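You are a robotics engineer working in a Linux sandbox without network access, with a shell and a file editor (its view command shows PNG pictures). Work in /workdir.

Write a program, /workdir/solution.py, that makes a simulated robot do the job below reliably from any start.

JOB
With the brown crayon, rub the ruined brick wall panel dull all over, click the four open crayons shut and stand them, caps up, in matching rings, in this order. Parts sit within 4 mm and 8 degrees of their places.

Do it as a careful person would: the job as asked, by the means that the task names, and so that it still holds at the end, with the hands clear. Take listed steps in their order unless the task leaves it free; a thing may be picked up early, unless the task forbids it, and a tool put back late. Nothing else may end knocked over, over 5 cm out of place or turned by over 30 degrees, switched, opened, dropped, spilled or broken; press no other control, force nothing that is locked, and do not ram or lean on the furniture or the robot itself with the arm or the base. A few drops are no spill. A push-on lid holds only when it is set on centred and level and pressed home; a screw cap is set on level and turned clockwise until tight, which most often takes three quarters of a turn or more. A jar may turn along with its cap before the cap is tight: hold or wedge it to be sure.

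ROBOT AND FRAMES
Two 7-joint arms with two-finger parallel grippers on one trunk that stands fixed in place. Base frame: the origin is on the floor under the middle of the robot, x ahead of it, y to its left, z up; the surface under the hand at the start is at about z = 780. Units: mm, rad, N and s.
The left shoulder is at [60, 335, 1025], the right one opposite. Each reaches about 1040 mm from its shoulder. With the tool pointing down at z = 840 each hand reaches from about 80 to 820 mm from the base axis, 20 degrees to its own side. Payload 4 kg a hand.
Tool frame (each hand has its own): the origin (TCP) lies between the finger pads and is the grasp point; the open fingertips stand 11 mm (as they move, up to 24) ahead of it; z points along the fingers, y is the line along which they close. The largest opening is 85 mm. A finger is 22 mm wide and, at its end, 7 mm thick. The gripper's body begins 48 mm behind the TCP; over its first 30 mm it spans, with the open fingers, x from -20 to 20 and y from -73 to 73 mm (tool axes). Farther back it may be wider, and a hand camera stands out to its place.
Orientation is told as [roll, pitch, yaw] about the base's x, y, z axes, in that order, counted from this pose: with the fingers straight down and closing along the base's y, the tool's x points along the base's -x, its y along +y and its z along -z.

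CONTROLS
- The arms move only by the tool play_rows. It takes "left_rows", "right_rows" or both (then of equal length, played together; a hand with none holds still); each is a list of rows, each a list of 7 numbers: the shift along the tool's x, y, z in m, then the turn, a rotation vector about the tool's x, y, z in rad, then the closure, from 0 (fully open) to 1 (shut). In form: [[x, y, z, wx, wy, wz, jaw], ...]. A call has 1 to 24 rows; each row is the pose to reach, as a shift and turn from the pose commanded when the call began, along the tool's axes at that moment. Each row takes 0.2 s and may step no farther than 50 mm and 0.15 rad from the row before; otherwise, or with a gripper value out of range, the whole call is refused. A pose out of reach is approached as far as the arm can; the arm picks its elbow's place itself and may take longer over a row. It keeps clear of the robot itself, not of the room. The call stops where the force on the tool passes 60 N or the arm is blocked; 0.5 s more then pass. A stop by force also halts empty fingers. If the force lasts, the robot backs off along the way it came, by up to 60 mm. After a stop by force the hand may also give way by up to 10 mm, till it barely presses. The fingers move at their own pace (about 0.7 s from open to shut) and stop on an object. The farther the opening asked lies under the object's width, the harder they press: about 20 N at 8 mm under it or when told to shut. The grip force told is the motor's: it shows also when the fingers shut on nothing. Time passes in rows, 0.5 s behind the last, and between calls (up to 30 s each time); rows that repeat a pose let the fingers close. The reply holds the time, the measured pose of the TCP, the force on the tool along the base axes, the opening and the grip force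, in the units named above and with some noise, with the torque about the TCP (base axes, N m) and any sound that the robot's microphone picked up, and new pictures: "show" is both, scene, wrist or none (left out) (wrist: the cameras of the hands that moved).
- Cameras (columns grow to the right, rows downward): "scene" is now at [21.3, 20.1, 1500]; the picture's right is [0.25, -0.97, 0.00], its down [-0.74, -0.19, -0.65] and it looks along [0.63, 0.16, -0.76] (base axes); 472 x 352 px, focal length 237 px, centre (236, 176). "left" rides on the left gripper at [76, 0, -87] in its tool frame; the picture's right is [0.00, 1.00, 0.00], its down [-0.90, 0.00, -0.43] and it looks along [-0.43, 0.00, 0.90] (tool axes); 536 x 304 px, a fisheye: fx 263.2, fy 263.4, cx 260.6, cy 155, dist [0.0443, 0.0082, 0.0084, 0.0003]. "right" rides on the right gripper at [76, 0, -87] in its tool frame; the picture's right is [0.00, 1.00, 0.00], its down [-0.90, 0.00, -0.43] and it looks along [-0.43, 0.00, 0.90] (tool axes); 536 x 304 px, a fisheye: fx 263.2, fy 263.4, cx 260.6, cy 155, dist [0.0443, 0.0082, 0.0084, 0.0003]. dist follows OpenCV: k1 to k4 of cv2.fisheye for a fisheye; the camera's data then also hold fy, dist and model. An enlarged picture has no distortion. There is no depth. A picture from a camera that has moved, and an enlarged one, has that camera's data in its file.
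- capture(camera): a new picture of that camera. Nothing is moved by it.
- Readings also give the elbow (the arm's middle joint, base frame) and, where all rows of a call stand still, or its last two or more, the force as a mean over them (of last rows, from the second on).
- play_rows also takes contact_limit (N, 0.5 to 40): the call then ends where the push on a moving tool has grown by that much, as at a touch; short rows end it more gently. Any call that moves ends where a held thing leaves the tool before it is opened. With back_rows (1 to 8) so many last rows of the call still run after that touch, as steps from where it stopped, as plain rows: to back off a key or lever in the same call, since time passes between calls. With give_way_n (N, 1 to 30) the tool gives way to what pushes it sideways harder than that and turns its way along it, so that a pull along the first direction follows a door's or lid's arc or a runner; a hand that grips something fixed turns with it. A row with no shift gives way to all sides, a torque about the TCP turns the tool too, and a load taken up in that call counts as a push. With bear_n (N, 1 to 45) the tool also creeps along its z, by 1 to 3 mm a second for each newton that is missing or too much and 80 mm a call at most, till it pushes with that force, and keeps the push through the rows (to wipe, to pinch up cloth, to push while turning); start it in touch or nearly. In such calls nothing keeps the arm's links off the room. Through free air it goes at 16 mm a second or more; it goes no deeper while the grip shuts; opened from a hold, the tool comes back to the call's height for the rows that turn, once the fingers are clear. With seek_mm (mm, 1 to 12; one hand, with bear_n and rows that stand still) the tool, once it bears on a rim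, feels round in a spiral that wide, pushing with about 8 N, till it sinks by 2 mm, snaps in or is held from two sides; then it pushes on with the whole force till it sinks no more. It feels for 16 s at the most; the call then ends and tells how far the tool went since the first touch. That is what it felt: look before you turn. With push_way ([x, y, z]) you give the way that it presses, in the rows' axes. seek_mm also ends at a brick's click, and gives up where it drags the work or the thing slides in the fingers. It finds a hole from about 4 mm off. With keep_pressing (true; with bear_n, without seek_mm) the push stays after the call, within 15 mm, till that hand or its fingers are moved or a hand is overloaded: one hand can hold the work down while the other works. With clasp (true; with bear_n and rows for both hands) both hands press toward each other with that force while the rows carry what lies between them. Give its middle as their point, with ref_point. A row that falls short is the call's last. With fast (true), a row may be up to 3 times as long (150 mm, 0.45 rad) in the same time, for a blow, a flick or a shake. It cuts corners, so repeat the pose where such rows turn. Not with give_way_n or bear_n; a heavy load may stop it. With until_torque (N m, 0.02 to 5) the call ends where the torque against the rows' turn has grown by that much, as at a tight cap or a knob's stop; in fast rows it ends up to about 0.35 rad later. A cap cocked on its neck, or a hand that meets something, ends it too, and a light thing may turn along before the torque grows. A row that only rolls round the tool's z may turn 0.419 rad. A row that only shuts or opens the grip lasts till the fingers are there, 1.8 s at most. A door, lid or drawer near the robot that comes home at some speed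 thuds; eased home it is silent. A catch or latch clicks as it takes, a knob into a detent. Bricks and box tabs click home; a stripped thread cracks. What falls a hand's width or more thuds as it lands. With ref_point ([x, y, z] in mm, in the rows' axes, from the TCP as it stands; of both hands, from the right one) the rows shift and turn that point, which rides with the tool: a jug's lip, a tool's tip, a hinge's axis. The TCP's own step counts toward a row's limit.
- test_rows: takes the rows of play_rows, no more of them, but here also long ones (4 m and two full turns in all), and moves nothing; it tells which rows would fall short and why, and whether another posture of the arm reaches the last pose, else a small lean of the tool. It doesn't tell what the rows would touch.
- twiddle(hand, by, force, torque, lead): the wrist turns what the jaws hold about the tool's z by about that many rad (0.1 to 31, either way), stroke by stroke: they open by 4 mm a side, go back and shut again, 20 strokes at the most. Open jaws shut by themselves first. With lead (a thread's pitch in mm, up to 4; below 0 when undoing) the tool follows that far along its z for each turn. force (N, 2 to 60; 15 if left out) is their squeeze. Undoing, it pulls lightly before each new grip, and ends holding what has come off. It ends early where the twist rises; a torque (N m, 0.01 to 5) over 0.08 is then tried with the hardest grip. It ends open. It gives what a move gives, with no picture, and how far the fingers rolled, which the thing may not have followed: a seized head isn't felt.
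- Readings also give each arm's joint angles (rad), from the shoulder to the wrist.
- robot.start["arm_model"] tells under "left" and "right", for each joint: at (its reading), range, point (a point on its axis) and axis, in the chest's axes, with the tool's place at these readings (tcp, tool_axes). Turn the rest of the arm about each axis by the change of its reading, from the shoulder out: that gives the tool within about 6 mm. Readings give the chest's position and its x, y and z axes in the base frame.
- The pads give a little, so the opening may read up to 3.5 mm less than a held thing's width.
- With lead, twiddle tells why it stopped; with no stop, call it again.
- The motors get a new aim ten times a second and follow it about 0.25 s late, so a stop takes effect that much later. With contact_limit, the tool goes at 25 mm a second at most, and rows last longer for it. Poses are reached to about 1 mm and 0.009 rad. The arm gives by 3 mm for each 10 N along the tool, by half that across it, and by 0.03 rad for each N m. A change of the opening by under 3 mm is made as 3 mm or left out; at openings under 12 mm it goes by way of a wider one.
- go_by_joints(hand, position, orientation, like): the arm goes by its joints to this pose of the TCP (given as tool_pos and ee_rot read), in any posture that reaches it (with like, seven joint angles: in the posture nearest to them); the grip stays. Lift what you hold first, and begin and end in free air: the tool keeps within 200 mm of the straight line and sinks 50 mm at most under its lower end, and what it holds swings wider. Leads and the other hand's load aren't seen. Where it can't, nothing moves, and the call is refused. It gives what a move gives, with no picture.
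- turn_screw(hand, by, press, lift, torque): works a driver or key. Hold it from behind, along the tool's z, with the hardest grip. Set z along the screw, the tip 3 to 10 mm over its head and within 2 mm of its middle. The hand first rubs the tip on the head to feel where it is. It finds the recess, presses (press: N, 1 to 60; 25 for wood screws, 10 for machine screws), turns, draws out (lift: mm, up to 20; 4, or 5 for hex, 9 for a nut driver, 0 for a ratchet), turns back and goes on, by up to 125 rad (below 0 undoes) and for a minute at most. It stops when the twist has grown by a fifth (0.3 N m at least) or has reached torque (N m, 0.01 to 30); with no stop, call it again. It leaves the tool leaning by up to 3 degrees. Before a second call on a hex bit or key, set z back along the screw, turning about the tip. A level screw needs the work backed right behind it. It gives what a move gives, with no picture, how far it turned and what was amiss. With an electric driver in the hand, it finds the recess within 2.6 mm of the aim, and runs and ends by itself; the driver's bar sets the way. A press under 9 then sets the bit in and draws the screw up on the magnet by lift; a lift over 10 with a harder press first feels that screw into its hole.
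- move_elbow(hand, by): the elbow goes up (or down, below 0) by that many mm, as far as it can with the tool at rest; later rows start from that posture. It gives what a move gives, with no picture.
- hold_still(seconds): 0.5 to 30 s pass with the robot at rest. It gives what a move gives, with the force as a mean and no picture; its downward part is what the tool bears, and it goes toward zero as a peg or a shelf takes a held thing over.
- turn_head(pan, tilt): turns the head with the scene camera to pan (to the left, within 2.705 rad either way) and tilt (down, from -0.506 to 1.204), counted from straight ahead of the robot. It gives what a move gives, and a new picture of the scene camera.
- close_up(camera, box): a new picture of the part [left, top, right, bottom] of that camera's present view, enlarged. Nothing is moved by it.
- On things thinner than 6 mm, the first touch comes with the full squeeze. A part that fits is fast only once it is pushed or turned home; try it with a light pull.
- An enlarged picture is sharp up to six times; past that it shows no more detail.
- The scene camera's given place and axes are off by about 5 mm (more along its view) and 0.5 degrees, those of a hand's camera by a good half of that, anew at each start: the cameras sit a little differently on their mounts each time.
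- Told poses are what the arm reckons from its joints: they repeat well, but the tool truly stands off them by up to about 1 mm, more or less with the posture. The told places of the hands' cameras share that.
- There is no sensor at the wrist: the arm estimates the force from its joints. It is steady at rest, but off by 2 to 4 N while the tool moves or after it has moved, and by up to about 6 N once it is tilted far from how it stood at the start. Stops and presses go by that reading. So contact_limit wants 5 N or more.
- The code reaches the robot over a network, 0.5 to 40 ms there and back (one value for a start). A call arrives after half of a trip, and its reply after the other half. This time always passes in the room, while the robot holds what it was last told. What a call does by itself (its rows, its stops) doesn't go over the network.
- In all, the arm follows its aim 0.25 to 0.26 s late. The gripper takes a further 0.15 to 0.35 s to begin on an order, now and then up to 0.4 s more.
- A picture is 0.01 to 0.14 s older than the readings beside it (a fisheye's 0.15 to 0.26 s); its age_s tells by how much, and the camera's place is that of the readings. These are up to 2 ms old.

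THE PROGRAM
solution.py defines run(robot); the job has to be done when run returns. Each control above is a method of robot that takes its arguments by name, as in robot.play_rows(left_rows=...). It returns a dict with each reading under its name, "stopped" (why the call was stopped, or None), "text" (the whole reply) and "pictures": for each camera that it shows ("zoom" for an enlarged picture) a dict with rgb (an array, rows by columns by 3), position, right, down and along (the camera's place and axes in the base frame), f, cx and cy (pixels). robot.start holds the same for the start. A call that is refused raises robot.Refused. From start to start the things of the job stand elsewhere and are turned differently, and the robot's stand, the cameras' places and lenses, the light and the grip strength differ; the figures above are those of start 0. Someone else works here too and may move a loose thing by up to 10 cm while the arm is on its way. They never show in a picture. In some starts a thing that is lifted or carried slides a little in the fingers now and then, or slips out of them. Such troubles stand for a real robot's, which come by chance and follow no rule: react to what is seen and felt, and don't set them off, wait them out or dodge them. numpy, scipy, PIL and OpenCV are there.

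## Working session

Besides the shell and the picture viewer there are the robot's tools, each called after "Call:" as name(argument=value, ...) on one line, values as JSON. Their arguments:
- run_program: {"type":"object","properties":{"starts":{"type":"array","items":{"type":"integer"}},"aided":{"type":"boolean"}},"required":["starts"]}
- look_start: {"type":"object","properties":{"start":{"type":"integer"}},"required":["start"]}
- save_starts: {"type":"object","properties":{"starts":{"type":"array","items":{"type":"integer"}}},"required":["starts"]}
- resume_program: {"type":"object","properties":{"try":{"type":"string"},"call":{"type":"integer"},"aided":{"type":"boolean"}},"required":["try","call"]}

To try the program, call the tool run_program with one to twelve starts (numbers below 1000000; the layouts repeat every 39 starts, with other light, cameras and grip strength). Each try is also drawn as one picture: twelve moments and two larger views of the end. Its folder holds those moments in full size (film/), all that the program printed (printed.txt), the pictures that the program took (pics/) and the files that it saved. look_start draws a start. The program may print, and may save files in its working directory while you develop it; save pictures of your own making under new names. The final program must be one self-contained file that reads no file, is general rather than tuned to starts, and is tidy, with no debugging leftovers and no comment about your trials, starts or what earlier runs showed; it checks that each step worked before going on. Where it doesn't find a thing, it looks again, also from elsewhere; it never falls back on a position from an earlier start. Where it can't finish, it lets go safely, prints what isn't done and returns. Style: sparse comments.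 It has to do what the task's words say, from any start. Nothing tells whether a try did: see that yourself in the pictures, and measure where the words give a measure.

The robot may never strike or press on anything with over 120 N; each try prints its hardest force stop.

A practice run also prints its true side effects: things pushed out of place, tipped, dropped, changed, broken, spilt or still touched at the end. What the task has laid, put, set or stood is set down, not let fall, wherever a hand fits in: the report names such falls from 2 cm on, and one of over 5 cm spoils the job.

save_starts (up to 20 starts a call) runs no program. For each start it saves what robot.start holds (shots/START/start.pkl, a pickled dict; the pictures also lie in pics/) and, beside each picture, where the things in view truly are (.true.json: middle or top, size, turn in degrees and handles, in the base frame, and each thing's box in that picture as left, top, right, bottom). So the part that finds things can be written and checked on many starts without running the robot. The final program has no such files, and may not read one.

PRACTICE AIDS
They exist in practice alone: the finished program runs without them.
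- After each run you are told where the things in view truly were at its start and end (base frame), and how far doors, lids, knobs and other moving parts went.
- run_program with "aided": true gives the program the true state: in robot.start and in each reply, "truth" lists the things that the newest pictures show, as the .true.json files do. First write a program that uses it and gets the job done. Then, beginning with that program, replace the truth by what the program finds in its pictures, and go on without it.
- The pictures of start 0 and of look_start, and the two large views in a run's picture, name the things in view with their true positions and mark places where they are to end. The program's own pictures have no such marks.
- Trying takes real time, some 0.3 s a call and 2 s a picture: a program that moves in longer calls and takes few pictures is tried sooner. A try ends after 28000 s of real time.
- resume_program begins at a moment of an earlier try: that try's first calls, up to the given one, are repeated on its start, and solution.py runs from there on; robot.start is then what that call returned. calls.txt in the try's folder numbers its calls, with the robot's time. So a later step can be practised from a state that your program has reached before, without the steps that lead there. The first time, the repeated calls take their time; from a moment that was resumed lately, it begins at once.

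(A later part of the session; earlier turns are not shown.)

```bash
cd /workdir && cat src/c_things.py src/d_hand.py
```

```text
# ---------------------------------------------------------------- panel and stand

def panel_outline(panel, eye):
    """Silhouette of the panel: the foot of the sides that face the eye, else the edge of the top."""
    parts = []
    t = np.linspace(-0.85, 0.85, 14)
    for u, v in ((1, 0), (-1, 0), (0, 1), (0, -1)):
        points = panel.at(panel.half[0] * (u + t * abs(v)), panel.half[1] * (v + t * abs(u)))
        normal = panel.at(u, v) - panel.centre
        if normal @ (eye - points[0]) > 0:
            points[:, 2] = MAT
        parts.append((points, np.tile(normal, (len(t), 1)), np.tile(3 * np.cross(UP, normal), (len(t), 1))))
    return [np.vstack(column) for column in zip(*parts)]


def panel_likeness(view, panel, margin):
    u, v = np.meshgrid(*(np.linspace(-h + 3, h - 3, 13) for h in panel.half))
    points, normals, _ = panel_outline(panel, view.eye)
    inner, outer = (view.shade('warm', points + d * normals).mean() for d in (-margin, margin))
    return min(1.0, view.shade('brick', panel.at(u, v)).mean() / 0.35) * (inner - outer)


def shifted(panel, x):
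    return replace(panel, centre=panel.centre + [x[0], x[1], 0], angle=panel.angle + x[2] / 80)


def fit_panel(view, panel):
    panel = shifted(panel, climb(lambda x: panel_likeness(view, shifted(panel, x), 4), [0] * 3, [4] * 3, 2)[1])
    x, _ = fit_edges([view], lambda x, _: panel_outline(shifted(panel, x), view.eye), [5.0] * 3, (5, 3),
                     lambda v: v.tint('warm'))
    panel = shifted(panel, x)
    return panel_likeness(view, panel, 3), panel


def find_panel(view, area):
    found = []
    for spot in view.spots('brick', PANEL_TOP, 90, area, 3):
        start = Panel(spot, 0.0)
        _, x = max((climb(lambda x: panel_likeness(view, shifted(start, x), 12), [0, 0, 80 * angle], [12] * 3, 2)
                    for angle in np.radians(np.arange(0, 180, 20))), key=lambda t: t[0])
        score, panel = fit_panel(view, shifted(start, x))
        quarters = round(panel.angle / (math.pi / 2)) - 1
        half = PANEL_HALF[::-1] if quarters % 2 else PANEL_HALF
        found.append((score, Panel(panel.centre, panel.angle - quarters * math.pi / 2, half)))
    return found


def ring_outline(centres, radius=RING_RADIUS):
    normals = np.array([level(a) for a in np.linspace(0, 2 * math.pi, 32, endpoint=False)] * len(centres))
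    return np.repeat(centres, 32, 0) + radius * normals, normals, np.cross(UP, normals)


def ring_likeness(view, centre, colour):
    on, off = (ring_outline([centre], r)[0] for r in (13.5, 21.0))
    if colour != 'brown':
        return view.shade(colour, on).mean() - view.shade(colour, off).mean()
    dark, light = (view.sample(view.rgb, points).max(1) for points in (on, off))
    return ramp(dark / (light + 0.01), 0.9, 0.65).mean()


def find_stand(view, area):
    def corners(x):
        reach = RING_PITCH / math.sqrt(2)
        return np.array([[x[0], x[1], STAND_TOP] + reach * level(x[2] / 35 + k * math.pi / 2) for k in range(4)])

    def score(x, order):
        return np.mean([ring_likeness(view, centre, colour) for centre, colour in zip(corners(x), order)])

    trials = []
    for spot in view.spots('green', STAND_TOP, 45, area, 4):
        _, (gx, gy) = climb(lambda x: ring_likeness(view, [*x, STAND_TOP], 'green'), spot[:2], [6, 6], 3)
        for angle in np.radians(np.arange(0, 360, 10)):
            x = [*([gx, gy] - RING_PITCH / math.sqrt(2) * level(angle)[:2]), 35 * angle]
            for rest in itertools.permutations(('brown', 'yellow', 'red')):
                trials.append((score(x, ('green', *rest)), x, ('green', *rest)))
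    if not trials:
        return []
    _, x, order = max(trials, key=lambda t: t[0])
    _, x = climb(lambda x: score(x, order), x, [2, 2, 2], 2)
    x += fit_edges([view], lambda d, _: ring_outline(corners(x + d)), [4.0] * 3, (4, 2.5))[0]
    return [(score(x, order), Stand(corners(x).mean(0), dict(zip(order, corners(x)))))]


def fit_ring(views, centre, colour):
    """With two views the ring's height is left free in each, so that they count across their lines of sight."""
    def score(x):
        return np.mean([ring_likeness(view, centre + flat(x), colour) for view in views])

    def outline(d, view):
        return ring_outline([centre + flat(x) + flat(d) + d[2 + views.index(view)] * UP])

    _, x = climb(lambda x: score(x) - 0.004 * np.hypot(*x), [0, 0], [3, 3], 2)
    x = x + fit_edges(views, outline, [3.0, 3.0, 2.0, 2.0] if len(views) > 1 else [3.0, 3.0, 0.01], (4, 2.5))[0][:2]
    return score(x), centre + flat(x)


# ---------------------------------------------------------------- one arm

def straight(start, end, step=35.0):
    """Poses from start (left out) to end, in steps that a row may take."""
    (p, R), (q, S) = start, end
    twist = Rotation.from_matrix(R.T @ S).as_rotvec()
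    n = max(1, math.ceil(apart(p, q) / step), math.ceil(np.linalg.norm(twist) / 0.12))
    return [(p + (q - p) * k / n, R @ turn(twist * k / n)) for k in range(1, n + 1)]


def yaw_and_lean(R):
    cross = np.cross(-UP, R[:, 2])
    lean = cross * angle_between(-UP, R[:, 2]) / max(np.linalg.norm(cross), 1e-9)
    return bearing(-turn(-lean) @ R[:, 0]), lean


class Hand:
    def __init__(self, job, name):
        self.job, self.name = job, name
        self.side = 1 if name == 'left' else -1
        self.shoulder = np.array([60.0, 335.0 * self.side, 1025.0])
        self.jaw = 0.0
        self.held = None
        self.lens = job.readings['pictures'][name]
        self.camera_shift, self.gains = np.zeros(3), 1.0

    def reading(self, key):
        return np.array(self.job.readings[f'{self.name}_{key}'], float)

    @property
    def pos(self):
        return self.reading('tool_pos')

    @property
    def rot(self):
        return Rotation.from_euler('xyz', self.reading('ee_rot')).as_matrix() @ pointing_down(0)

    @property
    def pose(self):
        return self.pos, self.rot

    @property
    def gap(self):
        return float(self.reading('finger_gap'))

    @property
    def rod(self):
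        """What the hand holds, in the base frame."""
        return self.held.carried(self.rot, self.pos)

    def rows(self, poses):
        p, R = self.pose
        return {self.name + '_rows': [
            [float(v) for v in (*(R.T @ (q - p) / 1000), *Rotation.from_matrix(R.T @ S).as_rotvec(), self.jaw)]
            for q, S in poses]}

    def play(self, poses, **options):
        for k in range(0, len(poses), 24):
            part = poses[k:k + 24]
            reply = self.job.call('play_rows', **self.rows(part), **options)
            self.job.check_holds()
            if reply['stopped'] and 'contact_limit' in options:
                break
            strayed = apart(self.pos, part[-1][0]) > 12 or np.trace(self.rot.T @ part[-1][1]) < 2.99
            if reply['stopped'] or (strayed and not options):
                raise Trouble(f'the {self.name} hand did not get there: {reply["stopped"] or "it fell short"}')
        return reply

    def move(self, p, R=None, step=25.0):
        path = straight(self.pose, (p, self.rot if R is None else R), step)
        self.play(path + path[-1:])

    def lift(self, height):
        """Straight up, also out of a push, during which the hand's aim lies deeper than the hand."""
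        self.play(straight(self.pose, (self.pos + height * UP, self.rot), 12.0), show='none')

    def settle(self, p, R, within=0.5):
        for _ in range(3):
            self.move(p, R, 10.0)
            if apart(self.pos, p) < within:
                break

    def feel(self, p, R, limit=5.0):
        """Go toward p until the hand meets something. Returns the reply; 'stopped' tells a touch."""
        return self.play(straight(self.pose, (p, R), 4.0), contact_limit=limit)

    def bear(self, poses, force, **options):
        return self.play(poses, bear_n=force, push_way=[float(v) for v in self.rot.T @ -UP], **options)

    def set_gap(self, gap):
        self.jaw = 1 - gap / 85
        self.play([self.pose] * 2)

    def windup(self, p, R):
        """How far the hand is turned from the end of the last joint's range, where the camera faces the shoulder."""
        outward = bearing(p - 300 * R[:, 2] - self.shoulder)
        return (self.side * (yaw_and_lean(R)[0] - outward) + 0.3) % (2 * math.pi) - 0.3

    def hull(self, gap=None):
        """Spheres (x, y, z, radius) around the hand and what it holds."""
        half = (max(self.gap, 85 * (1 - self.jaw)) if gap is None else gap) / 2
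        spheres = [(0, way * (half + y), z, r) for way in (1, -1) for y, z, r in ((3, 12, 13), (12, -30, 22))]
        spheres += [(0, 0, z, 50) for z in (-95, -160, -230, -300)] + [(*(CAMERA + y * Y), 28) for y in (-30, 30)]
        if self.held:
            spheres += [(*point, RADIUS) for point in self.held.points(6)]
        return np.array(spheres, float)

    def clearance(self, p, R, gap, target):
        """The room between the hand at that pose and the other hand or any thing but its target."""
        other = self.job.other(self)
        mine, theirs = self.hull(gap), other.hull()
        centres = mine[:, :3] @ R.T + p
        gaps = [np.linalg.norm(centres[:, None] - (theirs[:, :3] @ other.rot.T + other.pos), axis=-1) - theirs[:, 3]]
        for centre, radius, top in self.job.obstacles(target):
            beside = np.linalg.norm((centres - centre)[:, :2], axis=1) - radius
            gaps.append(np.hypot(np.maximum(beside, 0), np.maximum(centres[:, 2] - top, 0)))
        return (np.column_stack(gaps).min(1) - mine[:, 3]).min()

    def choose(self, options, poses, gap=None, target=None):
        """The first option whose poses are in reach and clear of everything, else the roomiest in reach."""
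        rooms = [min(4.0, *(self.clearance(*pose, gap, target) for pose in poses(option))) for option in options]
        for k in np.argsort(np.negative(rooms), kind='stable'):
            if rooms[k] > -12 and self.reaches(*poses(options[k])):
                return options[k]
        return None

    def clear_height(self, p, R, hull):
        """The lowest height at which the hand, turned so, passes over everything at p."""
        offsets = hull[:, :3] @ R.T
        floor = np.full(len(hull), MAT + 26)
        for centre, radius, top in self.job.obstacles():
            near = np.linalg.norm((p + offsets - centre)[:, :2], axis=1) < radius + hull[:, 3] + 15
            floor[near] = np.maximum(floor[near], top + 14)
        return (floor + hull[:, 3] - offsets[:, 2]).max()

    def route(self, p, R):
        """Corners of a way to p, R that passes over everything and turns the wrist within its range."""
        start, S = self.pose
        (yaw0, lean0), (yaw1, lean1) = yaw_and_lean(S), yaw_and_lean(R)
        wound = self.windup(start, S)
        wound += 2 * math.pi * round((math.pi - self.reading('joint angles')[6] - wound) / (2 * math.pi))
        yaw1 += 2 * math.pi * round((self.side * (self.windup(p, R) - wound) - (yaw1 - yaw0)) / (2 * math.pi))
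        hull, way = self.hull(), []
        for t in np.linspace(0, 1, 25):
            q = start + t * (p - start)
            Q = turn(lean0 + t * (lean1 - lean0)) @ pointing_down(yaw0 + t * (yaw1 - yaw0))
            way.append((q, Q, self.clear_height(q, Q, hull)))
        top = max(z for *_, z in way)
        ends = np.linspace(max(top, start[2]), max(top, p[2]), len(way))
        return [(flat(q) + z * UP, Q) for (q, Q, _), z in zip(way, ends)][::3] + [(p, R)]

    def reaches(self, *poses):
        if any(apart(p - 300 * R[:, 2], self.shoulder) > 830 for p, R in poses):
            return False
        reply = self.job.call('test_rows', **self.rows(self.route(*poses[0]) + list(poses[1:])))
        return 'every row is in reach' in reply['text'].lower()

    def travel(self, p, R):
        up, *over, down = self.route(p, R)
        path = straight(self.pose, up, 20.0) + [up]
        for pose in over:
            path += straight(path[-1], pose)
        self.play(path + path[-1:] + straight(path[-1], down, 20.0) + [down])

    def rest(self):
        """Out of the other hand's way; near it, the hand first goes aside and only then turns."""
        if self.pos[1] * self.side > 290 and self.pos[0] < 420:
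            return
        if apart(self.pos, self.job.other(self).pos) < 220:
            p = self.pos + 100 * self.side * Y
            self.travel(flat(p) + max(p[2], self.clear_height(p, self.rot, self.hull())) * UP, self.rot)
        p, R = np.array([370.0, 340.0 * self.side, 0.0]), pointing_down(self.side)
        self.travel(p + UP * (self.clear_height(p, R, self.hull()) if self.held else 930.0), R)

    def unwind(self):
        """Where the arm is twisted, go by the joints to an easy posture, high up and to the side."""
        easy = np.array([0.0, 0.0, 0.0, 1.55, 0.0, 1.6, 2.1])
        if np.all(np.abs(self.reading('joint angles') - easy) < [1.3, 1.6, 1.3, 9, 1.3, 1.6, 9]):
            return
        if self.pos[2] < 990:
            self.job.other(self).rest()
            self.play(straight(self.pose, (flat(self.pos) + 1000 * UP, self.rot)), show='none')
        with suppress(Trouble):
            self.job.call('go_by_joints', hand=self.name, position=[400.0, 340.0 * self.side, 1080.0],
                          orientation=[0.0, 0.0, float(self.side)], like=easy.tolist())

    def view(self, points=None, margin=20.0):
        """A picture of the hand's camera: all of it, or enlarged around these points."""
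        if points is None:
            picture = self.job.call('capture', camera=self.name)['pictures'][self.name]
        else:
            lens = self.lens
            size = np.array(lens['rgb'].shape[1::-1])
            axes = np.array([[0, 1, 0], [-0.903, 0, -0.431], [-0.431, 0, 0.903]])
            seen = ((np.reshape(points, (-1, 3)) - self.pos) @ self.rot - CAMERA - self.camera_shift) @ axes.T
            uv = project(lens, seen)
            half = min(np.ptp(uv, axis=0).max() / 2 + margin * lens['f'] / np.linalg.norm(seen, axis=1).min(), size[1] / 2)
            middle = np.clip((uv.min(0) + uv.max(0)) / 2, half, size - half)
            box = [int(v) for v in (*(middle - half), *(middle + half))]
            picture = self.job.call('close_up', camera=self.name, box=box)['pictures']['zoom']
        return View(picture, self.rot @ self.camera_shift, self.gains)

    def hover(self, point, R, distance=200.0):
        """The pose from which the camera has the point well in view."""
        return point - R @ (CAMERA + distance * np.array([-0.35, 0, 0.937])), R

    def calibrate(self):
        for x, y in ((305, 150), (320, 250), (350, 60), (280, 200)):
            self.travel(np.array([x, y * self.side, 880.0]), pointing_down(0.15 * self.side))
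            p, R = self.pose
            view = self.view(p + np.array([[11, 48, 11], [-11, -48, -12]]) @ R.T, 10)
            shift, share = finger_shift(view, p, R, self.gap)
            if share > 0.7:
                self.camera_shift = shift
                return

    def inspect(self, views=(), search=True):
        """Measure anew how the rod sits in the fingers; the first view has to be this hand's own."""
        score, held = fit_held(self.held, *self.pose, views or [self.view(self.rod.points(), 22)], search)
        if score < 0.25:
            raise Trouble(f'the {held.name} is not seen as it should be in the fingers')
        self.held = held
```

```bash
cd /workdir && sed -n 1,330p src/e_job.py
```

```text
# ---------------------------------------------------------------- the job

@dataclass
class Grip:
    """Take a rod at its place s, with that end (1: tip, -1: knob) ahead and the hand slanted or rolled."""
    s: float
    slant: float = 0.0
    ahead: int = 1
    roll: float = 0.0

    def pose(self, rod, hand):
        outward = bearing(rod.centre - hand.shoulder)
        if rod.upright:
            axis = np.array([0.64, 0.0, 0.768])
            held = replace(rod, centre=14.0 * UP + 8.2 * axis, axis=axis)
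            return held.hand_pose(0.0, rod.centre, rod.axis, level(outward + hand.side * (1.2 + self.roll)))
        sin, cos = math.sin(self.slant), math.cos(self.slant)
        lowest = np.array([-11.0 if self.slant else 0.0, 0.0, FINGERTIP])
        axis = self.ahead * np.array([cos, 0.0, sin])
        held = replace(rod, centre=lowest + 6.0 * np.array([sin, 0.0, -cos]) - self.s * axis, axis=axis)
        across = np.cross(UP, rod.axis)
        across *= np.sign(across @ level(outward))
        return held.hand_pose(0.0, rod.centre, rod.axis, math.tan(self.roll) * across - UP)


RUBBING_GRIP = Grip(17.0, math.radians(45))
CAPPING_GRIP = Grip(8.0)
CAP_GRIP = Grip(-8.0)
STANDING_GRIP = Grip(14.0, math.radians(45), -1)
MOVING_GRIPS = [Grip(0.0, 0.0, ahead, roll) for roll in (0.0, 0.1, 0.17, 0.24, 0.32, 0.42) for ahead in (1, -1)]
MEETING = np.array([400.0, -70.0, 835.0])
LOOKOUTS = ((590, 150), (670, 200), (590, 20), (500, 130), (400, 110), (560, 320), (330, 260))
SIZES = {'panel': 115, 'stand': 80, 'crayon': 95, 'cap': 45}
SURE, LIKELY = 0.6, 0.42
RUBBING_FORCE = 4.5


def around(point, reach):
    return point[0] - reach, point[0] + reach, point[1] - reach, point[1] + reach


def cross_of(point, reach):
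    return point + reach * np.array([X, -X, Y, -Y])


class Job:
    def __init__(self, robot):
        self.robot, self.readings = robot, robot.start
        self.left, self.right = self.hands = Hand(self, 'left'), Hand(self, 'right')
        self.places, self.doubted = {}, set()
        self.table_views, self.blocked, self.mistakes = [], [], []
        self.strokes = {hand: 0 for hand in self.hands}
        self.rubbed, self.shut, self.stood = set(), set(), set()
        self.clicked = self.unsettled = False

    def call(self, control, **arguments):
        try:
            reply = getattr(self.robot, control)(**arguments)
        except self.robot.Refused as refusal:
            raise Trouble(f'{control} was refused: {refusal}') from None
        if 'left_tool_pos' in reply:
            self.readings = reply
        for sound in re.findall('snap|click|pop', str(reply.get('heard'))):
            self.clicked = sound != 'pop'
        return reply

    def other(self, hand):
        return self.left if hand is self.right else self.right

    def rods(self):
        return [thing for thing in self.places.values() if isinstance(thing, Rod)]

    def lose(self, rod):
        self.places[rod.name] = replace(rod, centre=flat(rod.centre) + MAT * UP, axis=level(bearing(rod.axis)))
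        self.doubted.add(rod.name)

    def check_holds(self):
        for hand in self.hands:
            if hand.held and hand.gap < 9:
                rod, hand.held = hand.rod, None
                self.lose(rod)
                raise Trouble(f'the {rod.name} slipped out of the fingers')

    def obstacles(self, target=None):
        """Upright cylinders (place, radius, top) around the things."""
        found = [(point, RADIUS, point[2] + (0.0 if rod.upright else RADIUS))
                 for rod in self.rods() if rod is not target for point in rod.points(7)]
        stand = self.places.get('stand')
        if stand:
            found += [(ring, 34.0, STAND_TOP) for ring in stand.rings.values()]
            found += [(stand.rings[colour], RADIUS, STAND_TOP + 100) for colour in self.stood]
        return found

    # ------------------------------------------------------------ finding things

    def find(self, name, view, area):
        """Candidates for the thing in this view, the best first, each with its score."""
        if name in ('panel', 'stand'):
            found = (find_panel if name == 'panel' else find_stand)(view, area)
        else:
            colour, part = name.split()
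            kinds = ['cap'] if part == 'cap' else ['shut', 'open'] if colour in self.shut else ['open']
            found = [(score, rod) for kind in kinds
                     for score, rod in find_rods(view, area, colour, kind, self.places.get('panel')) if not self.taken(rod)]
        wrong = [point for mistaken, point in self.mistakes if mistaken == name]
        return sorted((t for t in found if t[0] > SURE or all(apart(t[1].centre, point) > 15 for point in wrong)),
                      key=lambda t: -t[0])

    def taken(self, rod):
        """Whether that place is filled by the stand or, for a cap, by its crayon."""
        stand, crayon = self.places.get('stand'), self.places.get(rod.colour + ' crayon')
        if stand and apart(rod.centre[:2], stand.centre[:2]) < 55:
            return True
        return rod.kind == 'cap' and crayon and crayon.name not in self.doubted and rod.distance(crayon) < 8

    def look_down(self, hand, x, y):
        self.other(hand).rest()
        p = np.array([x, y, 1070.0])
        R = pointing_down(hand.side * max(0.0, hand.side * bearing(p - hand.shoulder) + 0.3))
        hand.jaw = 0.0
        hand.travel(p, R)
        hand.move(hand.pos)
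        return hand.view()

    def judge(self, name, hand, point):
        """The best candidate in an enlarged view of that place."""
        size = SIZES[name.split()[-1]]
        return next(iter(self.find(name, hand.view(cross_of(point, size), 0), around(point, size))), (0.0, None))

    def spot(self, name, hand, wide):
        """Take candidates from a wide view and judge each in an enlarged one. Returns the best."""
        hint = self.places.get(name) or self.places.get('panel')
        found = [(score - (0.001 * max(0.0, apart(thing.centre, hint.centre) - 220) if hint else 0), thing.centre)
                 for score, thing in self.find(name, wide, BENCH)]
        tried, best = [], (0.0, None)
        for score, point in sorted(found, key=lambda t: -t[0]):
            steep = angle_between(wide.eye - point, UP) < 0.72
            if score > 0.3 and steep and len(tried) < 3 and best[0] < SURE and all(apart(point, p) > 30 for p in tried):
                tried.append(point)
                best = max(best, self.judge(name, hand, point), key=lambda t: t[0])
        return best

    def note(self, name, thing):
        self.places[name] = thing
        self.doubted.discard(name)
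        self.mistakes = [(other, point) for other, point in self.mistakes if other != name or apart(point, thing.centre) > 15]
        if isinstance(thing, Rod) and thing.kind == 'open' and thing.colour in self.shut:
            self.shut.remove(thing.colour)

    def unknown(self, names):
        return [name for name in names if name not in self.places or name in self.doubted]

    def search(self, names):
        """Look from one high viewpoint after another until these things are found."""
        lookouts = [(hand, x, y * hand.side) for x, y in LOOKOUTS for hand in self.hands if not hand.held]
        if names[0] in self.places:
            lookouts.sort(key=lambda t: apart(t[1:], self.places[names[0]].centre[:2]))
        best = dict.fromkeys(names, (0.0, None))
        for count, (hand, x, y) in enumerate(lookouts, 1):
            if not self.unknown(names):
                return
            wide = self.look_down(hand, x, y)
            for name in self.unknown(names):
                best[name] = score, thing = max(best[name], self.spot(name, hand, wide), key=lambda t: t[0])
                if score > (SURE if count < len(lookouts) else LIKELY):
                    self.note(name, thing)

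    def where(self, name):
        self.search([name])
        if self.unknown([name]):
            raise Trouble(f'the {name} is not to be seen')
        return self.places[name]

    def look_again(self, hand, name):
        """A near look at a thing from where the hand is. Tells whether it has kept its place."""
        old = self.places[name]
        score, new = self.judge(name, hand, old.centre)
        if score > LIKELY and apart(new.centre, old.centre) < 12:
            self.note(name, new)
            return not isinstance(new, Rod) or (new.axis @ old.axis > 0.96 and new.kind == old.kind)
        self.mistakes.append((name, old.centre))
        if score < SURE:
            score, new = self.spot(name, hand, hand.view())
        if score > SURE:
            self.note(name, new)
        else:
            self.doubted.add(name)
        return False

    def survey(self):
        for hand in self.hands:
            self.other(hand).rest()
            hand.calibrate()
            view = self.look_down(hand, 400, 110 * hand.side)
            hand.gains = white_gains(view)
            self.table_views.append(view)
        self.search(['stand', 'panel'] + [f'{colour} {part}' for part in ('crayon', 'cap') for colour in COLOURS])
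        self.where('stand')

    # ------------------------------------------------------------ taking and laying down

    def over(self, hand, rod, grip):
        """Where to look at the rod from before taking it; a standing cap shows best from above."""
        R = grip.pose(rod, hand)[1]
        return hand.hover(rod.points().mean(0), pointing_down(yaw_and_lean(R)[0]) if rod.upright else R)

    def first_grip(self, hand, rod, grips):
        def poses(grip):
            p, R = grip.pose(rod, hand)
            return [self.over(hand, rod, grip), (p, R), (p - 6 * UP, R)]

        self.other(hand).rest()
        return hand.choose(grips, poses, 30, rod)

    def take(self, hand, name, grips):
        """Pick the thing up with the first of these grips that is in reach; False if none is."""
        for _ in range(4):
            rod = self.where(name)
            grip = self.first_grip(hand, rod, grips)
            if not grip:
                return False
            hand.jaw = 0.0
            hand.travel(*self.over(hand, rod, grip))
            hand.move(hand.pos)
            if self.look_again(hand, name):
                self.close_on(hand, self.places[name], grip)
                return True
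        raise Trouble(f'the {name} does not lie still')

    def close_on(self, hand, rod, grip):
        p, R = grip.pose(rod, hand)
        back = -30 * R[:, 2] if rod.upright else 20 * UP
        hand.set_gap(36 if rod.upright else 30)
        if rod.upright:
            hand.move(p + back + 35 * UP, R)
        hand.move(p + back, R)
        hand.settle(p + back, R, 1.0)
        if rod.upright:
            hand.feel(p, R)
        else:
            hand.feel(p - 9 * UP, R)
            if grip.roll:
                hand.set_gap(20)
                hand.feel(p - 9 * UP, R)
            hand.move(hand.pos + 1.0 * UP)
        if apart(hand.pos, p) < 10:
            hand.set_gap(0)
        if not 11 < hand.gap < 18:
            self.mistakes.append((rod.name, rod.centre))
            hand.set_gap(max(hand.gap, 30))
            hand.move(hand.pos + 2 * back)
            raise Trouble(f'the fingers did not get round the {rod.name}')
        p, R = hand.pose
        held = rod.carried(R.T, -R.T @ p)
        hand.held = replace(held, centre=held.centre * [1, 0, 1], axis=unit(held.axis * [1, 0, 1]))
        del self.places[rod.name]
        hand.move(p + 25 * UP, step=12.0)

    def free_place(self, rod, wish, axis):
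        """The nearest place to wish on bare table, with room for the fingers."""
        along, across = np.meshgrid(np.arange(rod.span[0] - 12, rod.span[1] + 13, 4), np.arange(-28, 29, 4))
        patch = along.reshape(-1, 1) * axis + across.reshape(-1, 1) * np.cross(UP, axis)
        grid = itertools.product(range(330, 431, 10), range(-300, 371, 10))
        for x, y in sorted(grid, key=lambda t: math.hypot(2 * (t[0] - wish[0]), t[1] - wish[1])):
            place = replace(rod, centre=np.array([x, y, TABLE + RADIUS]), axis=axis)
            if (all(place.distance(other) > 44 for other in self.rods() + self.blocked)
                    and any(view.bare(patch + [x, y, TABLE]) for view in self.table_views)):
                return place
        raise Trouble('there is no free place on the table')

    def lay(self, hand, taker):
        """Lay what the hand holds on the table, at a place and heading that suit the hand that takes it next."""
        wish, heading = (370, 50 if taker is self.left else -130), math.pi
        if hand.held.kind == 'shut':
            wish, heading = (370, 240 if hand is self.left else 50), math.pi / 4
        self.other(hand).rest()
        for change in (0.0, 0.6, -0.6, 1.3, -1.3, math.pi):
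            place = self.free_place(hand.held, wish, level(heading + change))
            p, R = hand.held.hand_pose(0.0, place.centre, place.axis, -UP)
            if hand.reaches((p + 28 * UP, R), (p - 8 * UP, R)):
                break
        hand.travel(p + 28 * UP, R)
        with suppress(Trouble):
            hand.inspect()
        p, R = hand.held.hand_pose(0.0, place.centre, place.axis, -UP)
        p[2] = max(p[2], TABLE + FINGERTIP * -R[2, 2] + 11 * abs(R[2, 0]))
        hand.move(p + 12 * UP, R)
        touch = hand.feel(p - 14 * UP, R)
        if not touch['stopped'] or hand.pos[2] > p[2] + 9:
            self.blocked.append(place)
            hand.move(p + 30 * UP)
            raise Trouble(f'the {place.name} did not come to lie on the table')
        hand.move(hand.pos + 0.8 * UP)
        self.places[place.name], hand.held = place, None
        hand.set_gap(20)
        hand.set_gap(34)
        hand.move(hand.pos + 45 * UP)

    def grips_like(self, grip, rod):
        return [replace(grip, roll=roll) for roll in ((0.0, -0.4, 0.4, -0.85) if rod.upright else (0.0,))]

    def bring_within_reach(self, hand, name, grip):
        """If the hand cannot take the thing like that, have either hand lay it in front of the robot."""
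        rod = self.where(name)
        if self.first_grip(hand, rod, self.grips_like(grip, rod)):
            return
        for helper in sorted(self.hands, key=lambda h: apart(h.shoulder, rod.centre)):
            if not helper.held and self.take(helper, name, MOVING_GRIPS):
                self.lay(helper, hand)
                return
        raise Trouble(f'the {name} is out of reach')

    def fetch(self, hand, name, grip):
        for _ in range(3):
            self.bring_within_reach(hand, name, grip)
            if self.take(hand, name, self.grips_like(grip, self.places[name])):
                return
        raise Trouble(f'the {name} is out of reach')

    # ------------------------------------------------------------ rubbing

    def hold_panel(self, hand):
        """Press the shut fingers on this hand's end of the panel."""
        def pose(option):
            v, heading, lean = option
            panel = self.places['panel']
            fingers = math.sin(lean) * level(panel.angle - math.pi / 2 - hand.side * heading) - math.cos(lean) * UP
            R = frame(np.cross(np.cross(fingers, UP), fingers), fingers)
```

```bash
cd /workdir && sed -n 330,620p src/e_job.py; cat dev/log.py
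```

```text
            R = frame(np.cross(np.cross(fingers, UP), fingers), fingers)
            return panel.at(hand.side * (panel.half[0] - 12), v) - R @ [-11, 0, FINGERTIP], R

        for _ in range(5):
            panel = self.where('panel')
            self.other(hand).rest()
            hand.jaw = 0.0
            options = list(itertools.product((0.0, -30.0, 30.0), (1.35, 1.05, 0.75, 1.65), (0.8, 0.65)))
            option = hand.choose(options, lambda option: [hand.hover(panel.centre, pose(option)[1], 250), pose(option)], 0)
            if not option:
                raise Trouble('there is no room to hold the panel')
            hand.travel(*hand.hover(panel.centre, pose(option)[1], 250))
            hand.move(hand.pos)
            if not self.look_again(hand, 'panel'):
                continue
            p, R = pose(option)
            hand.set_gap(0)
            hand.travel(p + 14 * UP, R)
            if hand.feel(p - 10 * UP, R)['stopped'] and abs(hand.pos[2] - p[2]) < 4.5:
                hand.bear([hand.pose] * 5, 15.0, keep_pressing=True)
                if self.panel_stays(hand):
                    return
            hand.lift(45)
        raise Trouble('the panel could not be held down')

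    def panel_stays(self, holder):
        old = self.places['panel']
        score, new = fit_panel(holder.view(), old)
        if score > 0.35:
            self.places['panel'] = new
        return score > 0.35 and apart(new.centre, old.centre) < 8

    def lanes(self, hand, skew):
        """Zigzag strokes over this hand's half of the panel, as (u, v) points: away from the robot and back."""
        length, width = (half - 4.5 for half in self.places['panel'].half)
        us = np.linspace(length, -4.0, 8)
        rise = math.tan(skew) * (us - us.mean())
        vs = np.linspace(-1, 1, 33) * (width + abs(rise[0]))
        vs = np.r_[vs, vs[::-1], vs[0]]
        return [list(zip(hand.side * us[::way], np.clip(np.linspace(a, b, 8) + rise[::way], -width, width)))
                for a, b, way in zip(vs, vs[1:], itertools.cycle((1, -1)))]

    def rub(self, hand):
        """Rub along the line on which the fingers close: across it the crayon would turn between the pads."""
        def pose(u, v, skew, lift=0.0):
            panel = self.places['panel']
            fingers = level(panel.angle - math.pi / 2 - hand.side * skew)
            return hand.held.hand_pose(hand.held.span[1], panel.at(u, v) + lift * UP, -UP, fingers)

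        holder = self.other(hand)
        self.fetch(hand, 'brown crayon', RUBBING_GRIP)
        self.hold_panel(holder)
        length, width = self.places['panel'].half
        corners = list(itertools.product((hand.side * length, 0.0), (-width, width)))
        skew = hand.choose((0.3, 0.45, 0.6, 0.15, 0.8), lambda skew: [pose(*corner, skew) for corner in corners])
        if not skew:
            raise Trouble('the panel is out of reach')
        lanes = self.lanes(hand, skew)
        hand.travel(*pose(*lanes[self.strokes[hand]][0], skew, 28))
        while self.strokes[hand] < len(lanes):
            batch = lanes[self.strokes[hand]:self.strokes[hand] + 22]
            self.check_wax(hand)
            hand.move(*pose(*batch[0][0], skew, 6))
            if not hand.feel(*pose(*batch[0][0], skew, -24))['stopped']:
                raise Trouble('the crayon did not meet the panel')
            done = 0
            for k in range(0, len(batch), 2):
                height = hand.pos[2]
                path = [pose(u, v, skew) for lane in batch[k:k + 2] for u, v in lane]
                hand.bear([(flat(p) + height * UP, R) for p, R in path], RUBBING_FORCE)
                if abs(hand.pos[2] - height) > 4:
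                    raise Trouble('the crayon gave way on the panel')
                done += 2
            hand.lift(20)
            if not self.panel_stays(holder):
                raise Trouble('the panel has moved')
            self.strokes[hand] += done
        self.rubbed.add(hand)
        holder.lift(45)
        self.lay(hand, self.left)

    def check_wax(self, hand):
        """The picture of this grip is dark: it shows a slip, but is no better a measure than the grip itself."""
        score, seen = fit_held(hand.held, *hand.pose, [hand.view(hand.rod.points(), 22)])
        if score > 0.5 and apart(seen.points()[1], hand.held.points()[1]) > 7:
            hand.held = seen
            raise Trouble('the brown crayon has shifted in the fingers')

    # ------------------------------------------------------------ capping

    def meeting_pose(self, hand, distance):
        """Crayon and cap face each other along y, their ends that far from the meeting point."""
        roll = math.radians(50 if hand is self.left else -20)
        return hand.held.hand_pose(hand.held.span[1], MEETING + hand.side * distance * Y, -hand.side * Y,
                                   -UP * math.cos(roll) - X * math.sin(roll))

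    def inspect_both(self, search):
        crayon, cap = self.left.rod, self.right.rod
        points = np.vstack([crayon.at(np.array([15.0, crayon.span[1]])), cap.at(np.array([0.0, CAP_HALF]))])
        views = [hand.view(points, 16 if search else 12) for hand in self.hands]
        self.left.inspect(views, search)
        self.right.inspect(views[::-1], search)

    def cap_pose(self, s):
        """The right hand's pose that has the cap's mouth at place s of the crayon."""
        crayon = self.left.rod
        return self.right.held.hand_pose(CAP_HALF, crayon.at(s), -crayon.axis, self.right.rot[:, 2])

    def mouth(self):
        crayon = self.left.rod
        return (self.right.rod.at(CAP_HALF) - crayon.centre) @ crayon.axis

    def cap(self, colour):
        left, right = self.hands
        self.bring_within_reach(left, colour + ' crayon', CAPPING_GRIP)
        self.fetch(right, colour + ' cap', CAP_GRIP)
        self.fetch(left, colour + ' crayon', CAPPING_GRIP)
        tip = left.held.span[1]
        left.travel(*self.meeting_pose(left, 0))
        right.travel(*self.meeting_pose(right, 70))
        right.move(*self.meeting_pose(right, 30))
        for hand in self.hands:
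            hand.inspect()
        if (PAD_MIDDLE - left.held.centre) @ left.held.axis > 20 or (PAD_MIDDLE - right.held.centre) @ right.held.axis > 8:
            raise Trouble('too little of the crayon or cap stands out of the fingers')
        left.move(*self.meeting_pose(left, 0))
        for _ in range(3):
            self.line_up(tip)
            if self.push_cap_home():
                break
            for _ in range(2):
                right.move(*self.cap_pose(tip + 11), 8.0)
        else:
            raise Trouble(f'the {colour} cap did not click')
        self.shut.add(colour)
        left.held, right.held = replace(left.held, kind='shut'), None
        right.set_gap(20)
        right.set_gap(34)
        right.move(right.pos - 25 * right.rot[:, 2] - 20 * Y + 25 * UP)
        self.lay(left, left)

    def line_up(self, tip):
        """Bring the cap's mouth before the wax, until both cameras see it in line."""
        for k in range(4):
            self.right.settle(*self.cap_pose(tip + (6 if k else 11)))
            self.inspect_both(k == 0)
            if k and apart(self.right.pos, self.cap_pose(self.mouth())[0]) < 1.2:
                break
        self.right.settle(*self.cap_pose(tip + 3), 0.3)

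    def push_cap_home(self):
        right, self.clicked = self.right, False
        for s in (46.0, SHOULDER - 2):
            if right.feel(*self.cap_pose(s), 6.0)['stopped']:
                break
        for limit in (13.0, 19.0):
            if not self.clicked and self.mouth() < SHOULDER + 9:
                right.feel(right.pos + 2.2 * limit * right.rod.axis, right.rot, limit)
        return self.clicked

    # ------------------------------------------------------------ standing

    def watch(self, ring):
        """Have the right hand look at the ring from the side, across the left hand's line of sight."""
        def pose(option):
            heading, lean = option
            R = turn(0.45 * X - lean * Y) @ pointing_down(0.0)
            return ring + 200 * UP - 245 * level(heading) - R @ CAMERA, R

        hand = self.right
        hand.jaw = 0.8
        option = hand.choose([(1.25, 0.1), (1.15, 0.25), (1.0, 0.4), (0.9, 0.55)], lambda option: [pose(option)])
        if not option:
            raise Trouble('the stand is out of reach')
        hand.travel(*pose(option))
        hand.move(hand.pos)

    def see_ring(self, colour, views):
        rings = self.places['stand'].rings
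        score, rings[colour] = fit_ring(views, rings[colour], colour)
        if score < 0.5:
            self.doubted.add('stand')
            raise Trouble(f'the {colour} ring is not where it was')
        return rings[colour]

    def stand_up(self, colour):
        def pose(lift, fingers):
            return hand.held.hand_pose(KNOB_END, ring + lift * UP, UP, fingers)

        hand = self.left
        ring = self.where('stand').rings[colour]
        self.fetch(hand, colour + ' crayon', STANDING_GRIP)
        if colour not in self.shut:
            raise Trouble(f'the {colour} crayon has lost its cap')
        ways = [level(a) for a in (0.1, 0.35, -0.15)]
        fingers = next((way for way in ways if hand.reaches(pose(25, way), pose(-45, way))), None)
        if fingers is None:
            raise Trouble('the stand is out of reach')
        self.watch(ring)
        ring = self.see_ring(colour, [self.right.view(cross_of(ring, 18), 14)])
        hand.travel(*pose(24, fingers))
        for _ in range(3):
            for k in range(4):
                points = np.vstack([cross_of(ring, 18), hand.rod.at(np.array([KNOB_END, 10.0]))])
                views = [h.view(points, 14) for h in self.hands]
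                ring = self.see_ring(colour, views)
                hand.inspect(views, k == 0)
                if k and apart(hand.pos[:2], pose(0, fingers)[0][:2]) < 2:
                    break
                hand.settle(*pose(14, fingers))
            hand.settle(*pose(3, fingers))
            hand.feel(*pose(-52, fingers))
            if hand.rod.at(KNOB_END)[2] < STAND_TOP - 30:
                break
            hand.move(*pose(20, fingers))
        else:
            raise Trouble(f'the {colour} crayon did not go into its ring')
        hand.move(hand.pos + 0.8 * UP)
        crayon, hand.held = hand.rod, None
        self.stood.add(colour)
        hand.set_gap(19)
        hand.set_gap(28)
        hand.move(hand.pos - 50 * hand.rot[:, 2] - 30 * fingers, step=12.0)
        if standing_likeness(self.right.view(crayon.at(np.array([-20.0, 75.0])), 20), crayon) < 0.3:
            self.stood.remove(colour)
            self.lose(crayon)
            raise Trouble(f'the {colour} crayon does not stand in its ring')

    # ------------------------------------------------------------ the whole

    def let_go(self):
        """Back both hands off and lay down whatever they hold."""
        if self.left.held and self.right.held and self.left.rod.distance(self.right.rod) < 12:
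            self.right.move(self.right.pos - 45 * self.right.rod.axis, step=8.0)
        for hand in self.hands:
            hand.lift(35)
        for hand in self.hands:
            if hand.held:
                self.lay(hand, hand)

    def to_do(self):
        """The steps that are left, in their order; the far rings are filled first."""
        stand = self.places.get('stand')
        far_first = sorted(COLOURS, key=lambda c: -stand.rings[c] @ level(0.1)) if stand else COLOURS
        return ([('finding the things', self.survey)] * (not stand)
                + [(f'rubbing the {h.name} half of the panel', partial(self.rub, h))
                   for h in (self.right, self.left) if h not in self.rubbed]
                + [(f'capping the {c} crayon', partial(self.cap, c)) for c in COLOURS if c not in self.shut]
                + [(f'standing the {c} crayon', partial(self.stand_up, c)) for c in far_first if c not in self.stood])

    def try_to(self, step):
        try:
            if self.unsettled:
                self.let_go()
            self.unsettled = False
            for hand in self.hands:
                hand.unwind()
            step()
        except Trouble as trouble:
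            self.unsettled = True
            print(f'Trouble: {trouble}.')

    def work(self):
        tries = Counter()
        while self.to_do():
            what, step = self.to_do()[0]
            tries[what, sum(self.strokes.values())] += 1
            if max(tries.values()) > 6:
                break
            self.try_to(step)
        for hand in self.hands * 2:
            self.try_to(hand.rest)
        left = [what for what, _ in self.to_do()]
        print('Not done: ' + ', '.join(left) + '.' if left else 'Done.')


def run(robot):
    Job(robot).work()


# ================= development logging
import pickle, sys, time, traceback
np.set_printoptions(precision=1, suppress=True, linewidth=200)
LOG = []
TRUE = {}; FRESH = {}
NAMES = {'panel': 'ruined brick wall panel', 'stand': 'crayon stand'}
def tname(n): return NAMES.get(n, n.replace(' cap', ' crayon cap'))
def say(job, *a): print(f"[{job.ncall} {job.readings['clock']:.0f}s]", *a)
_call = Job.call
def call(self, control, **kw):
    self.ncall = getattr(self, 'ncall', 0) + 1
    if control == 'go_by_joints': self.q0 = np.array(self.readings[kw['hand'] + '_joint angles'])
    if self.readings['clock'] > 2300 or COUNT['look'] > 26 or COUNT['trouble'] > 9: raise SystemExit('dev budget')
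    r = _call(self, control, **kw)
    for t in r.get('truth') or []: TRUE[t['name']] = t; FRESH[t['name']] = self.ncall
    if control == 'go_by_joints': say(self, 'joints', kw['hand'], self.q0, '->', np.array(r[kw['hand'] + '_joint angles']))
    if r.get('heard'): say(self, 'heard', r['heard'])
    if r.get('stopped') and 'contact_limit' not in kw: say(self, 'STOP', r['stopped'])
    if control == 'test_rows' and 'every row is in reach' not in r['text'].lower(): say(self, 'noreach', r['text'][:150].replace('\n', ' '))
    return r
Job.call = call
COUNT = Counter()
_play = Hand.play
def play(self, poses, **k):
    try: return _play(self, poses, **k)
    except Trouble as t:
        if 'get there' in str(t) and not k: say(self.job, 'SHORT', self.name, 'at', self.pos, 'for', poses[-1][0], 'q', self.reading('joint angles'), [f.name for f in traceback.extract_stack()[-7:-1]])
        raise
Hand.play = play
def rod_err(rod, R=np.eye(3)):
    t = TRUE.get(tname(rod.name))
    if not t: return ''
    k = TRUE.get(rod.colour + ' crayon twist knob') if rod.kind != 'cap' else None
    return f"err {R.T @ (rod.centre - t['centre'])}" + (f" axerr {R.T @ (rod.axis - k['axis']) * 57}" if k else f" tilt {t['tilt']}/{math.degrees(math.acos(abs(rod.axis[2]))):.0f} yaw {t['yaw']}")
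def wrap(cls, name, after=None, before=None):
    f = getattr(cls, name)
    def g(self, *a, **k):
        if before: before(self, *a, **k)
        r = f(self, *a, **k)
        if after: after(self, r, *a, **k)
        return r
    setattr(cls, name, g)
def thing_err(job, name, hand):
    th = job.places.get(name); t = TRUE.get(tname(name))
    if th is None or name in job.doubted: return 'NOT FOUND'
    if isinstance(th, Rod): return f"{th.centre} {'UP' if th.upright else round(math.degrees(bearing(th.axis)))} " + rod_err(th, hand.rot)
    return f"{th.centre} " + (f"{math.degrees(th.angle):.1f}" if name == 'panel' else '') + (f" err {(th.centre - t['centre'])[:2]}" if t else '')
wrap(Job, 'note', lambda j, r, name, th: say(j, 'note', name, getattr(th, 'kind', ''), thing_err(j, name, j.left)) if sys._getframe(2).f_code.co_name == 'search' else None)
wrap(Job, 'look_down', before=lambda *a: COUNT.update(['look']))
wrap(Job, 'let_go', before=lambda *a: COUNT.update(['trouble']))
wrap(Job, 'push_cap_home', before=lambda j: say(j, '  q', j.left.reading('joint angles'), j.right.reading('joint angles')))
wrap(Job, 'check_wax', before=lambda j, h: say(j, '  q', j.left.reading('joint angles'), j.right.reading('joint angles')))
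wrap(Job, 'watch', lambda j, r, ring: say(j, '  q', j.left.reading('joint angles'), j.right.reading('joint angles')))
SCORES = []
wrap(Job, 'judge', lambda j, r, name, hand, p: SCORES.append(f'{r[0]:.2f}'))
def scores():
    s = ' '.join(SCORES[-4:]); SCORES.clear(); return 'sc ' + s
wrap(Job, 'look_again', before=lambda *a: SCORES.clear())
wrap(Job, 'look_again', lambda j, r, hand, name: say(j, 'look', hand.name, name, r, scores(), thing_err(j, name, hand)))
wrap(Job, 'panel_stays', lambda j, r, hand: say(j, 'stays', r, thing_err(j, 'panel', hand)))
wrap(Job, 'close_on', lambda j, r, hand, rod, grip: say(j, 'took', hand.name, rod.name, 'roll', grip.roll, 'gap', hand.gap, hand.reading('gripper_force'), hand.held.centre, hand.held.axis * 10, 'q', hand.reading('joint angles')))
wrap(Hand, 'calibrate', lambda h, r: say(h.job, 'calib', h.name, h.camera_shift, 'q', h.reading('joint angles')))
wrap(Hand, 'feel', lambda h, r, p, R, *a: say(h.job, '  feel', h.name, bool(r['stopped']), 'short', h.pos - p, 'z', round(h.pos[2], 1), 'F', h.before, h.reading('ft_force'), f"mouth {h.job.mouth():.1f} FL {h.job.left.reading('ft_force')}" if h.job.left.held and h.job.right.held else ''))
BEAR = []
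wrap(Hand, 'bear', lambda h, r, poses, f, **k: BEAR.append(f"{h.pos[2]:.1f}/{h.reading('ft_force')[2]:.0f}"))
def flush(h, *a):
    if BEAR: say(h.job, '  bear', ' '.join(BEAR)); BEAR.clear()
wrap(Hand, 'lift', before=flush)
def pre(h, *a): h.before = h.reading('ft_force')
wrap(Hand, 'feel', before=pre)
for n in ('rub', 'cap', 'stand_up', 'let_go', 'lay'):
    wrap(Job, n, before=lambda j, *a, n=n: say(j, '==', n, getattr(a[0], 'name', a[0]) if a else ''))
def vkey(v):
    return ({k: x for k, x in v.data.items() if k != 'rgb'}, int(np.asarray(v.data['rgb'])[::16, ::16].astype(int).sum()), v.eye,
            v.rgb.sum((0, 1), dtype=float) * 255 / np.asarray(v.data['rgb'], float).sum((0, 1)))
_find_rods = find_rods
def find_rods(view, area, colour, kind, panel=None):
    r = _find_rods(view, area, colour, kind, panel)
    n = tname(Rod(colour, kind, X, X).name)
    LOG.append(('find', vkey(view), area, colour, kind, panel and panel.__dict__, TRUE.get(n) if FRESH.get(n, -9) >= JOB.ncall - 8 else None, JOB.ncall))
    return r
_fit_held = fit_held
CHEAT = False
def true_held(held, p, R):
    t = TRUE.get(tname(held.name))
    if not t or FRESH.get(t['name'], -9) < JOB.ncall - 1: return None
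    ax = R @ held.axis
    k = TRUE.get(held.colour + ' crayon twist knob') if held.kind != 'cap' else None
    if k and FRESH[k['name']] >= JOB.ncall - 1: a = np.array(k['axis'], float)
    else:
        ti, ya = math.radians(t['tilt']), math.radians(t['yaw'])
        cands = [s * (math.sin(ti) * level(ya + q * math.pi / 2) + math.cos(ti) * UP) for s in (1, -1) for q in range(4)]
        a = max(cands, key=lambda c: c @ ax)
        if held.kind != 'cap' and abs(a @ ax) < 0.9: a = ax
        if held.kind == 'cap' or not k: a = flat(unit(flat(ax))) * math.sqrt(1 - a[2] ** 2) + a[2] * UP
    return replace(held, centre=np.array(t['centre'], float), axis=unit(a)).carried(R.T, -R.T @ p)
def diff(a, b):
    """slide, sink at the pads, lateral, tilt, swing"""
    sink = np.cross(b.axis, Y); s = (PAD_MIDDLE - b.centre) @ b.axis
    d = a.at(s) - b.at(s)
    return np.array([d @ b.axis, d @ sink, d[1], 57.3 * (a.axis - b.axis) @ sink, 57.3 * (a.axis - b.axis)[1]])
def fit_held(held, p, R, views, search=True):
    score, new = _fit_held(held, p, R, views, search)
    true = true_held(held, p, R)
    note = f"prior-true {diff(held, true)} fit-true {diff(new, true)}" if true else f"fit-prior {diff(new, held)}"
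    if KEEP: LOG.append(('held', held.__dict__, p, R, [vkey(v) for v in views], search, true and true.__dict__, JOB.ncall))
    if CHEAT and true and (score < 0.3 or np.abs(diff(new, true) / [2.5, 2, 2, 2.5, 2.5]).max() > 1):
        note += ' CHEAT'; new = true; s0 = score; score = 1.0; note += f' {s0:.2f}'
    say(JOB, f"   held {held.name} n{len(views)} sc {score:.2f}", note, (TRUE.get('brown crayon stick') or {}).get('now', '') if held.colour == 'brown' else '')
    return score, new
_fit_ring = fit_ring
def fit_ring(views, centre, colour):
    score, new = _fit_ring(views, centre, colour)
    T = TRUE.get('crayon stand')
    LOG.append(('ring', [vkey(v) for v in views], centre, colour, T, JOB.ncall))
    err = ''
    if T:
        rings = [np.array(T['centre']) + 35.36 * level(math.radians(T['yaw'] + 45 + 90 * k)) for k in range(4)]
        err = min((new - r for r in rings), key=np.linalg.norm)[:2]
    print(f"   ring {colour} n{len(views)} sc {score:.2f} {new[:2]} d {(new - centre)[:2]} err {err}")
    return score, new
_standing = standing_likeness
def standing_likeness(view, crayon):
    s = _standing(view, crayon); print(f'   standing {crayon.colour} {s:.2f}', rod_err(crayon)); return s
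KEEP = True
RESUME = None
def enc(t): return t and (type(t).__name__, t.__dict__)
def dec(t): return t and globals()[t[0]](**t[1])
def checkpoint(j):
    st = dict(places={k: enc(v) for k, v in j.places.items()}, blocked=[enc(b) for b in j.blocked],
              views=[(v.data, v.eye) for v in j.table_views],
              hands=[dict(jaw=h.jaw, lens=h.lens, camera_shift=h.camera_shift, gains=h.gains) for h in j.hands], held=[enc(h.held) for h in j.hands],
              strokes=[j.strokes[h] for h in j.hands], rubbed=[h.name for h in j.rubbed], plain={k: getattr(j, k) for k in ('doubted', 'shut', 'stood', 'ncall', 'mistakes')})
    pickle.dump(st, open(f'ck_{j.ncall}.pkl', 'wb'))
def restore(robot, f):
    st = pickle.load(open(f, 'rb'))
    robot.start['pictures'] = dict(left=None, right=None)
    j = Job(robot)
    j.places = {k: dec(v) for k, v in st['places'].items()}; j.blocked = [dec(b) for b in st['blocked']]
    j.table_views = [View(d, e - np.array(d['position'])) for d, e in st['views']]
    for h, d, held, n in zip(j.hands, st['hands'], st['held'], st['strokes']):
        h.__dict__.update(d); h.held = dec(held); j.strokes[h] = n
    j.rubbed = {h for h in j.hands if h.name in st['rubbed']}; j.__dict__.update(st['plain'])
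    return j
for n in ('rub', 'cap', 'stand_up'):
    wrap(Job, n, before=lambda j, *a: checkpoint(j))
def tweak(job): pass
def run(robot):
    global JOB
    if RESUME: JOB = restore(robot, RESUME)
    else: JOB = Job(robot); JOB.ncall = 0
    try:
        tweak(JOB)
        JOB.work()
    except (Exception, SystemExit):
        traceback.print_exc(file=__import__('sys').stdout, limit=-3)
    say(JOB, 'END', [h.name for h in JOB.rubbed], JOB.shut, JOB.stood)
    if KEEP: pickle.dump(LOG, open('log.pkl', 'wb'))
```

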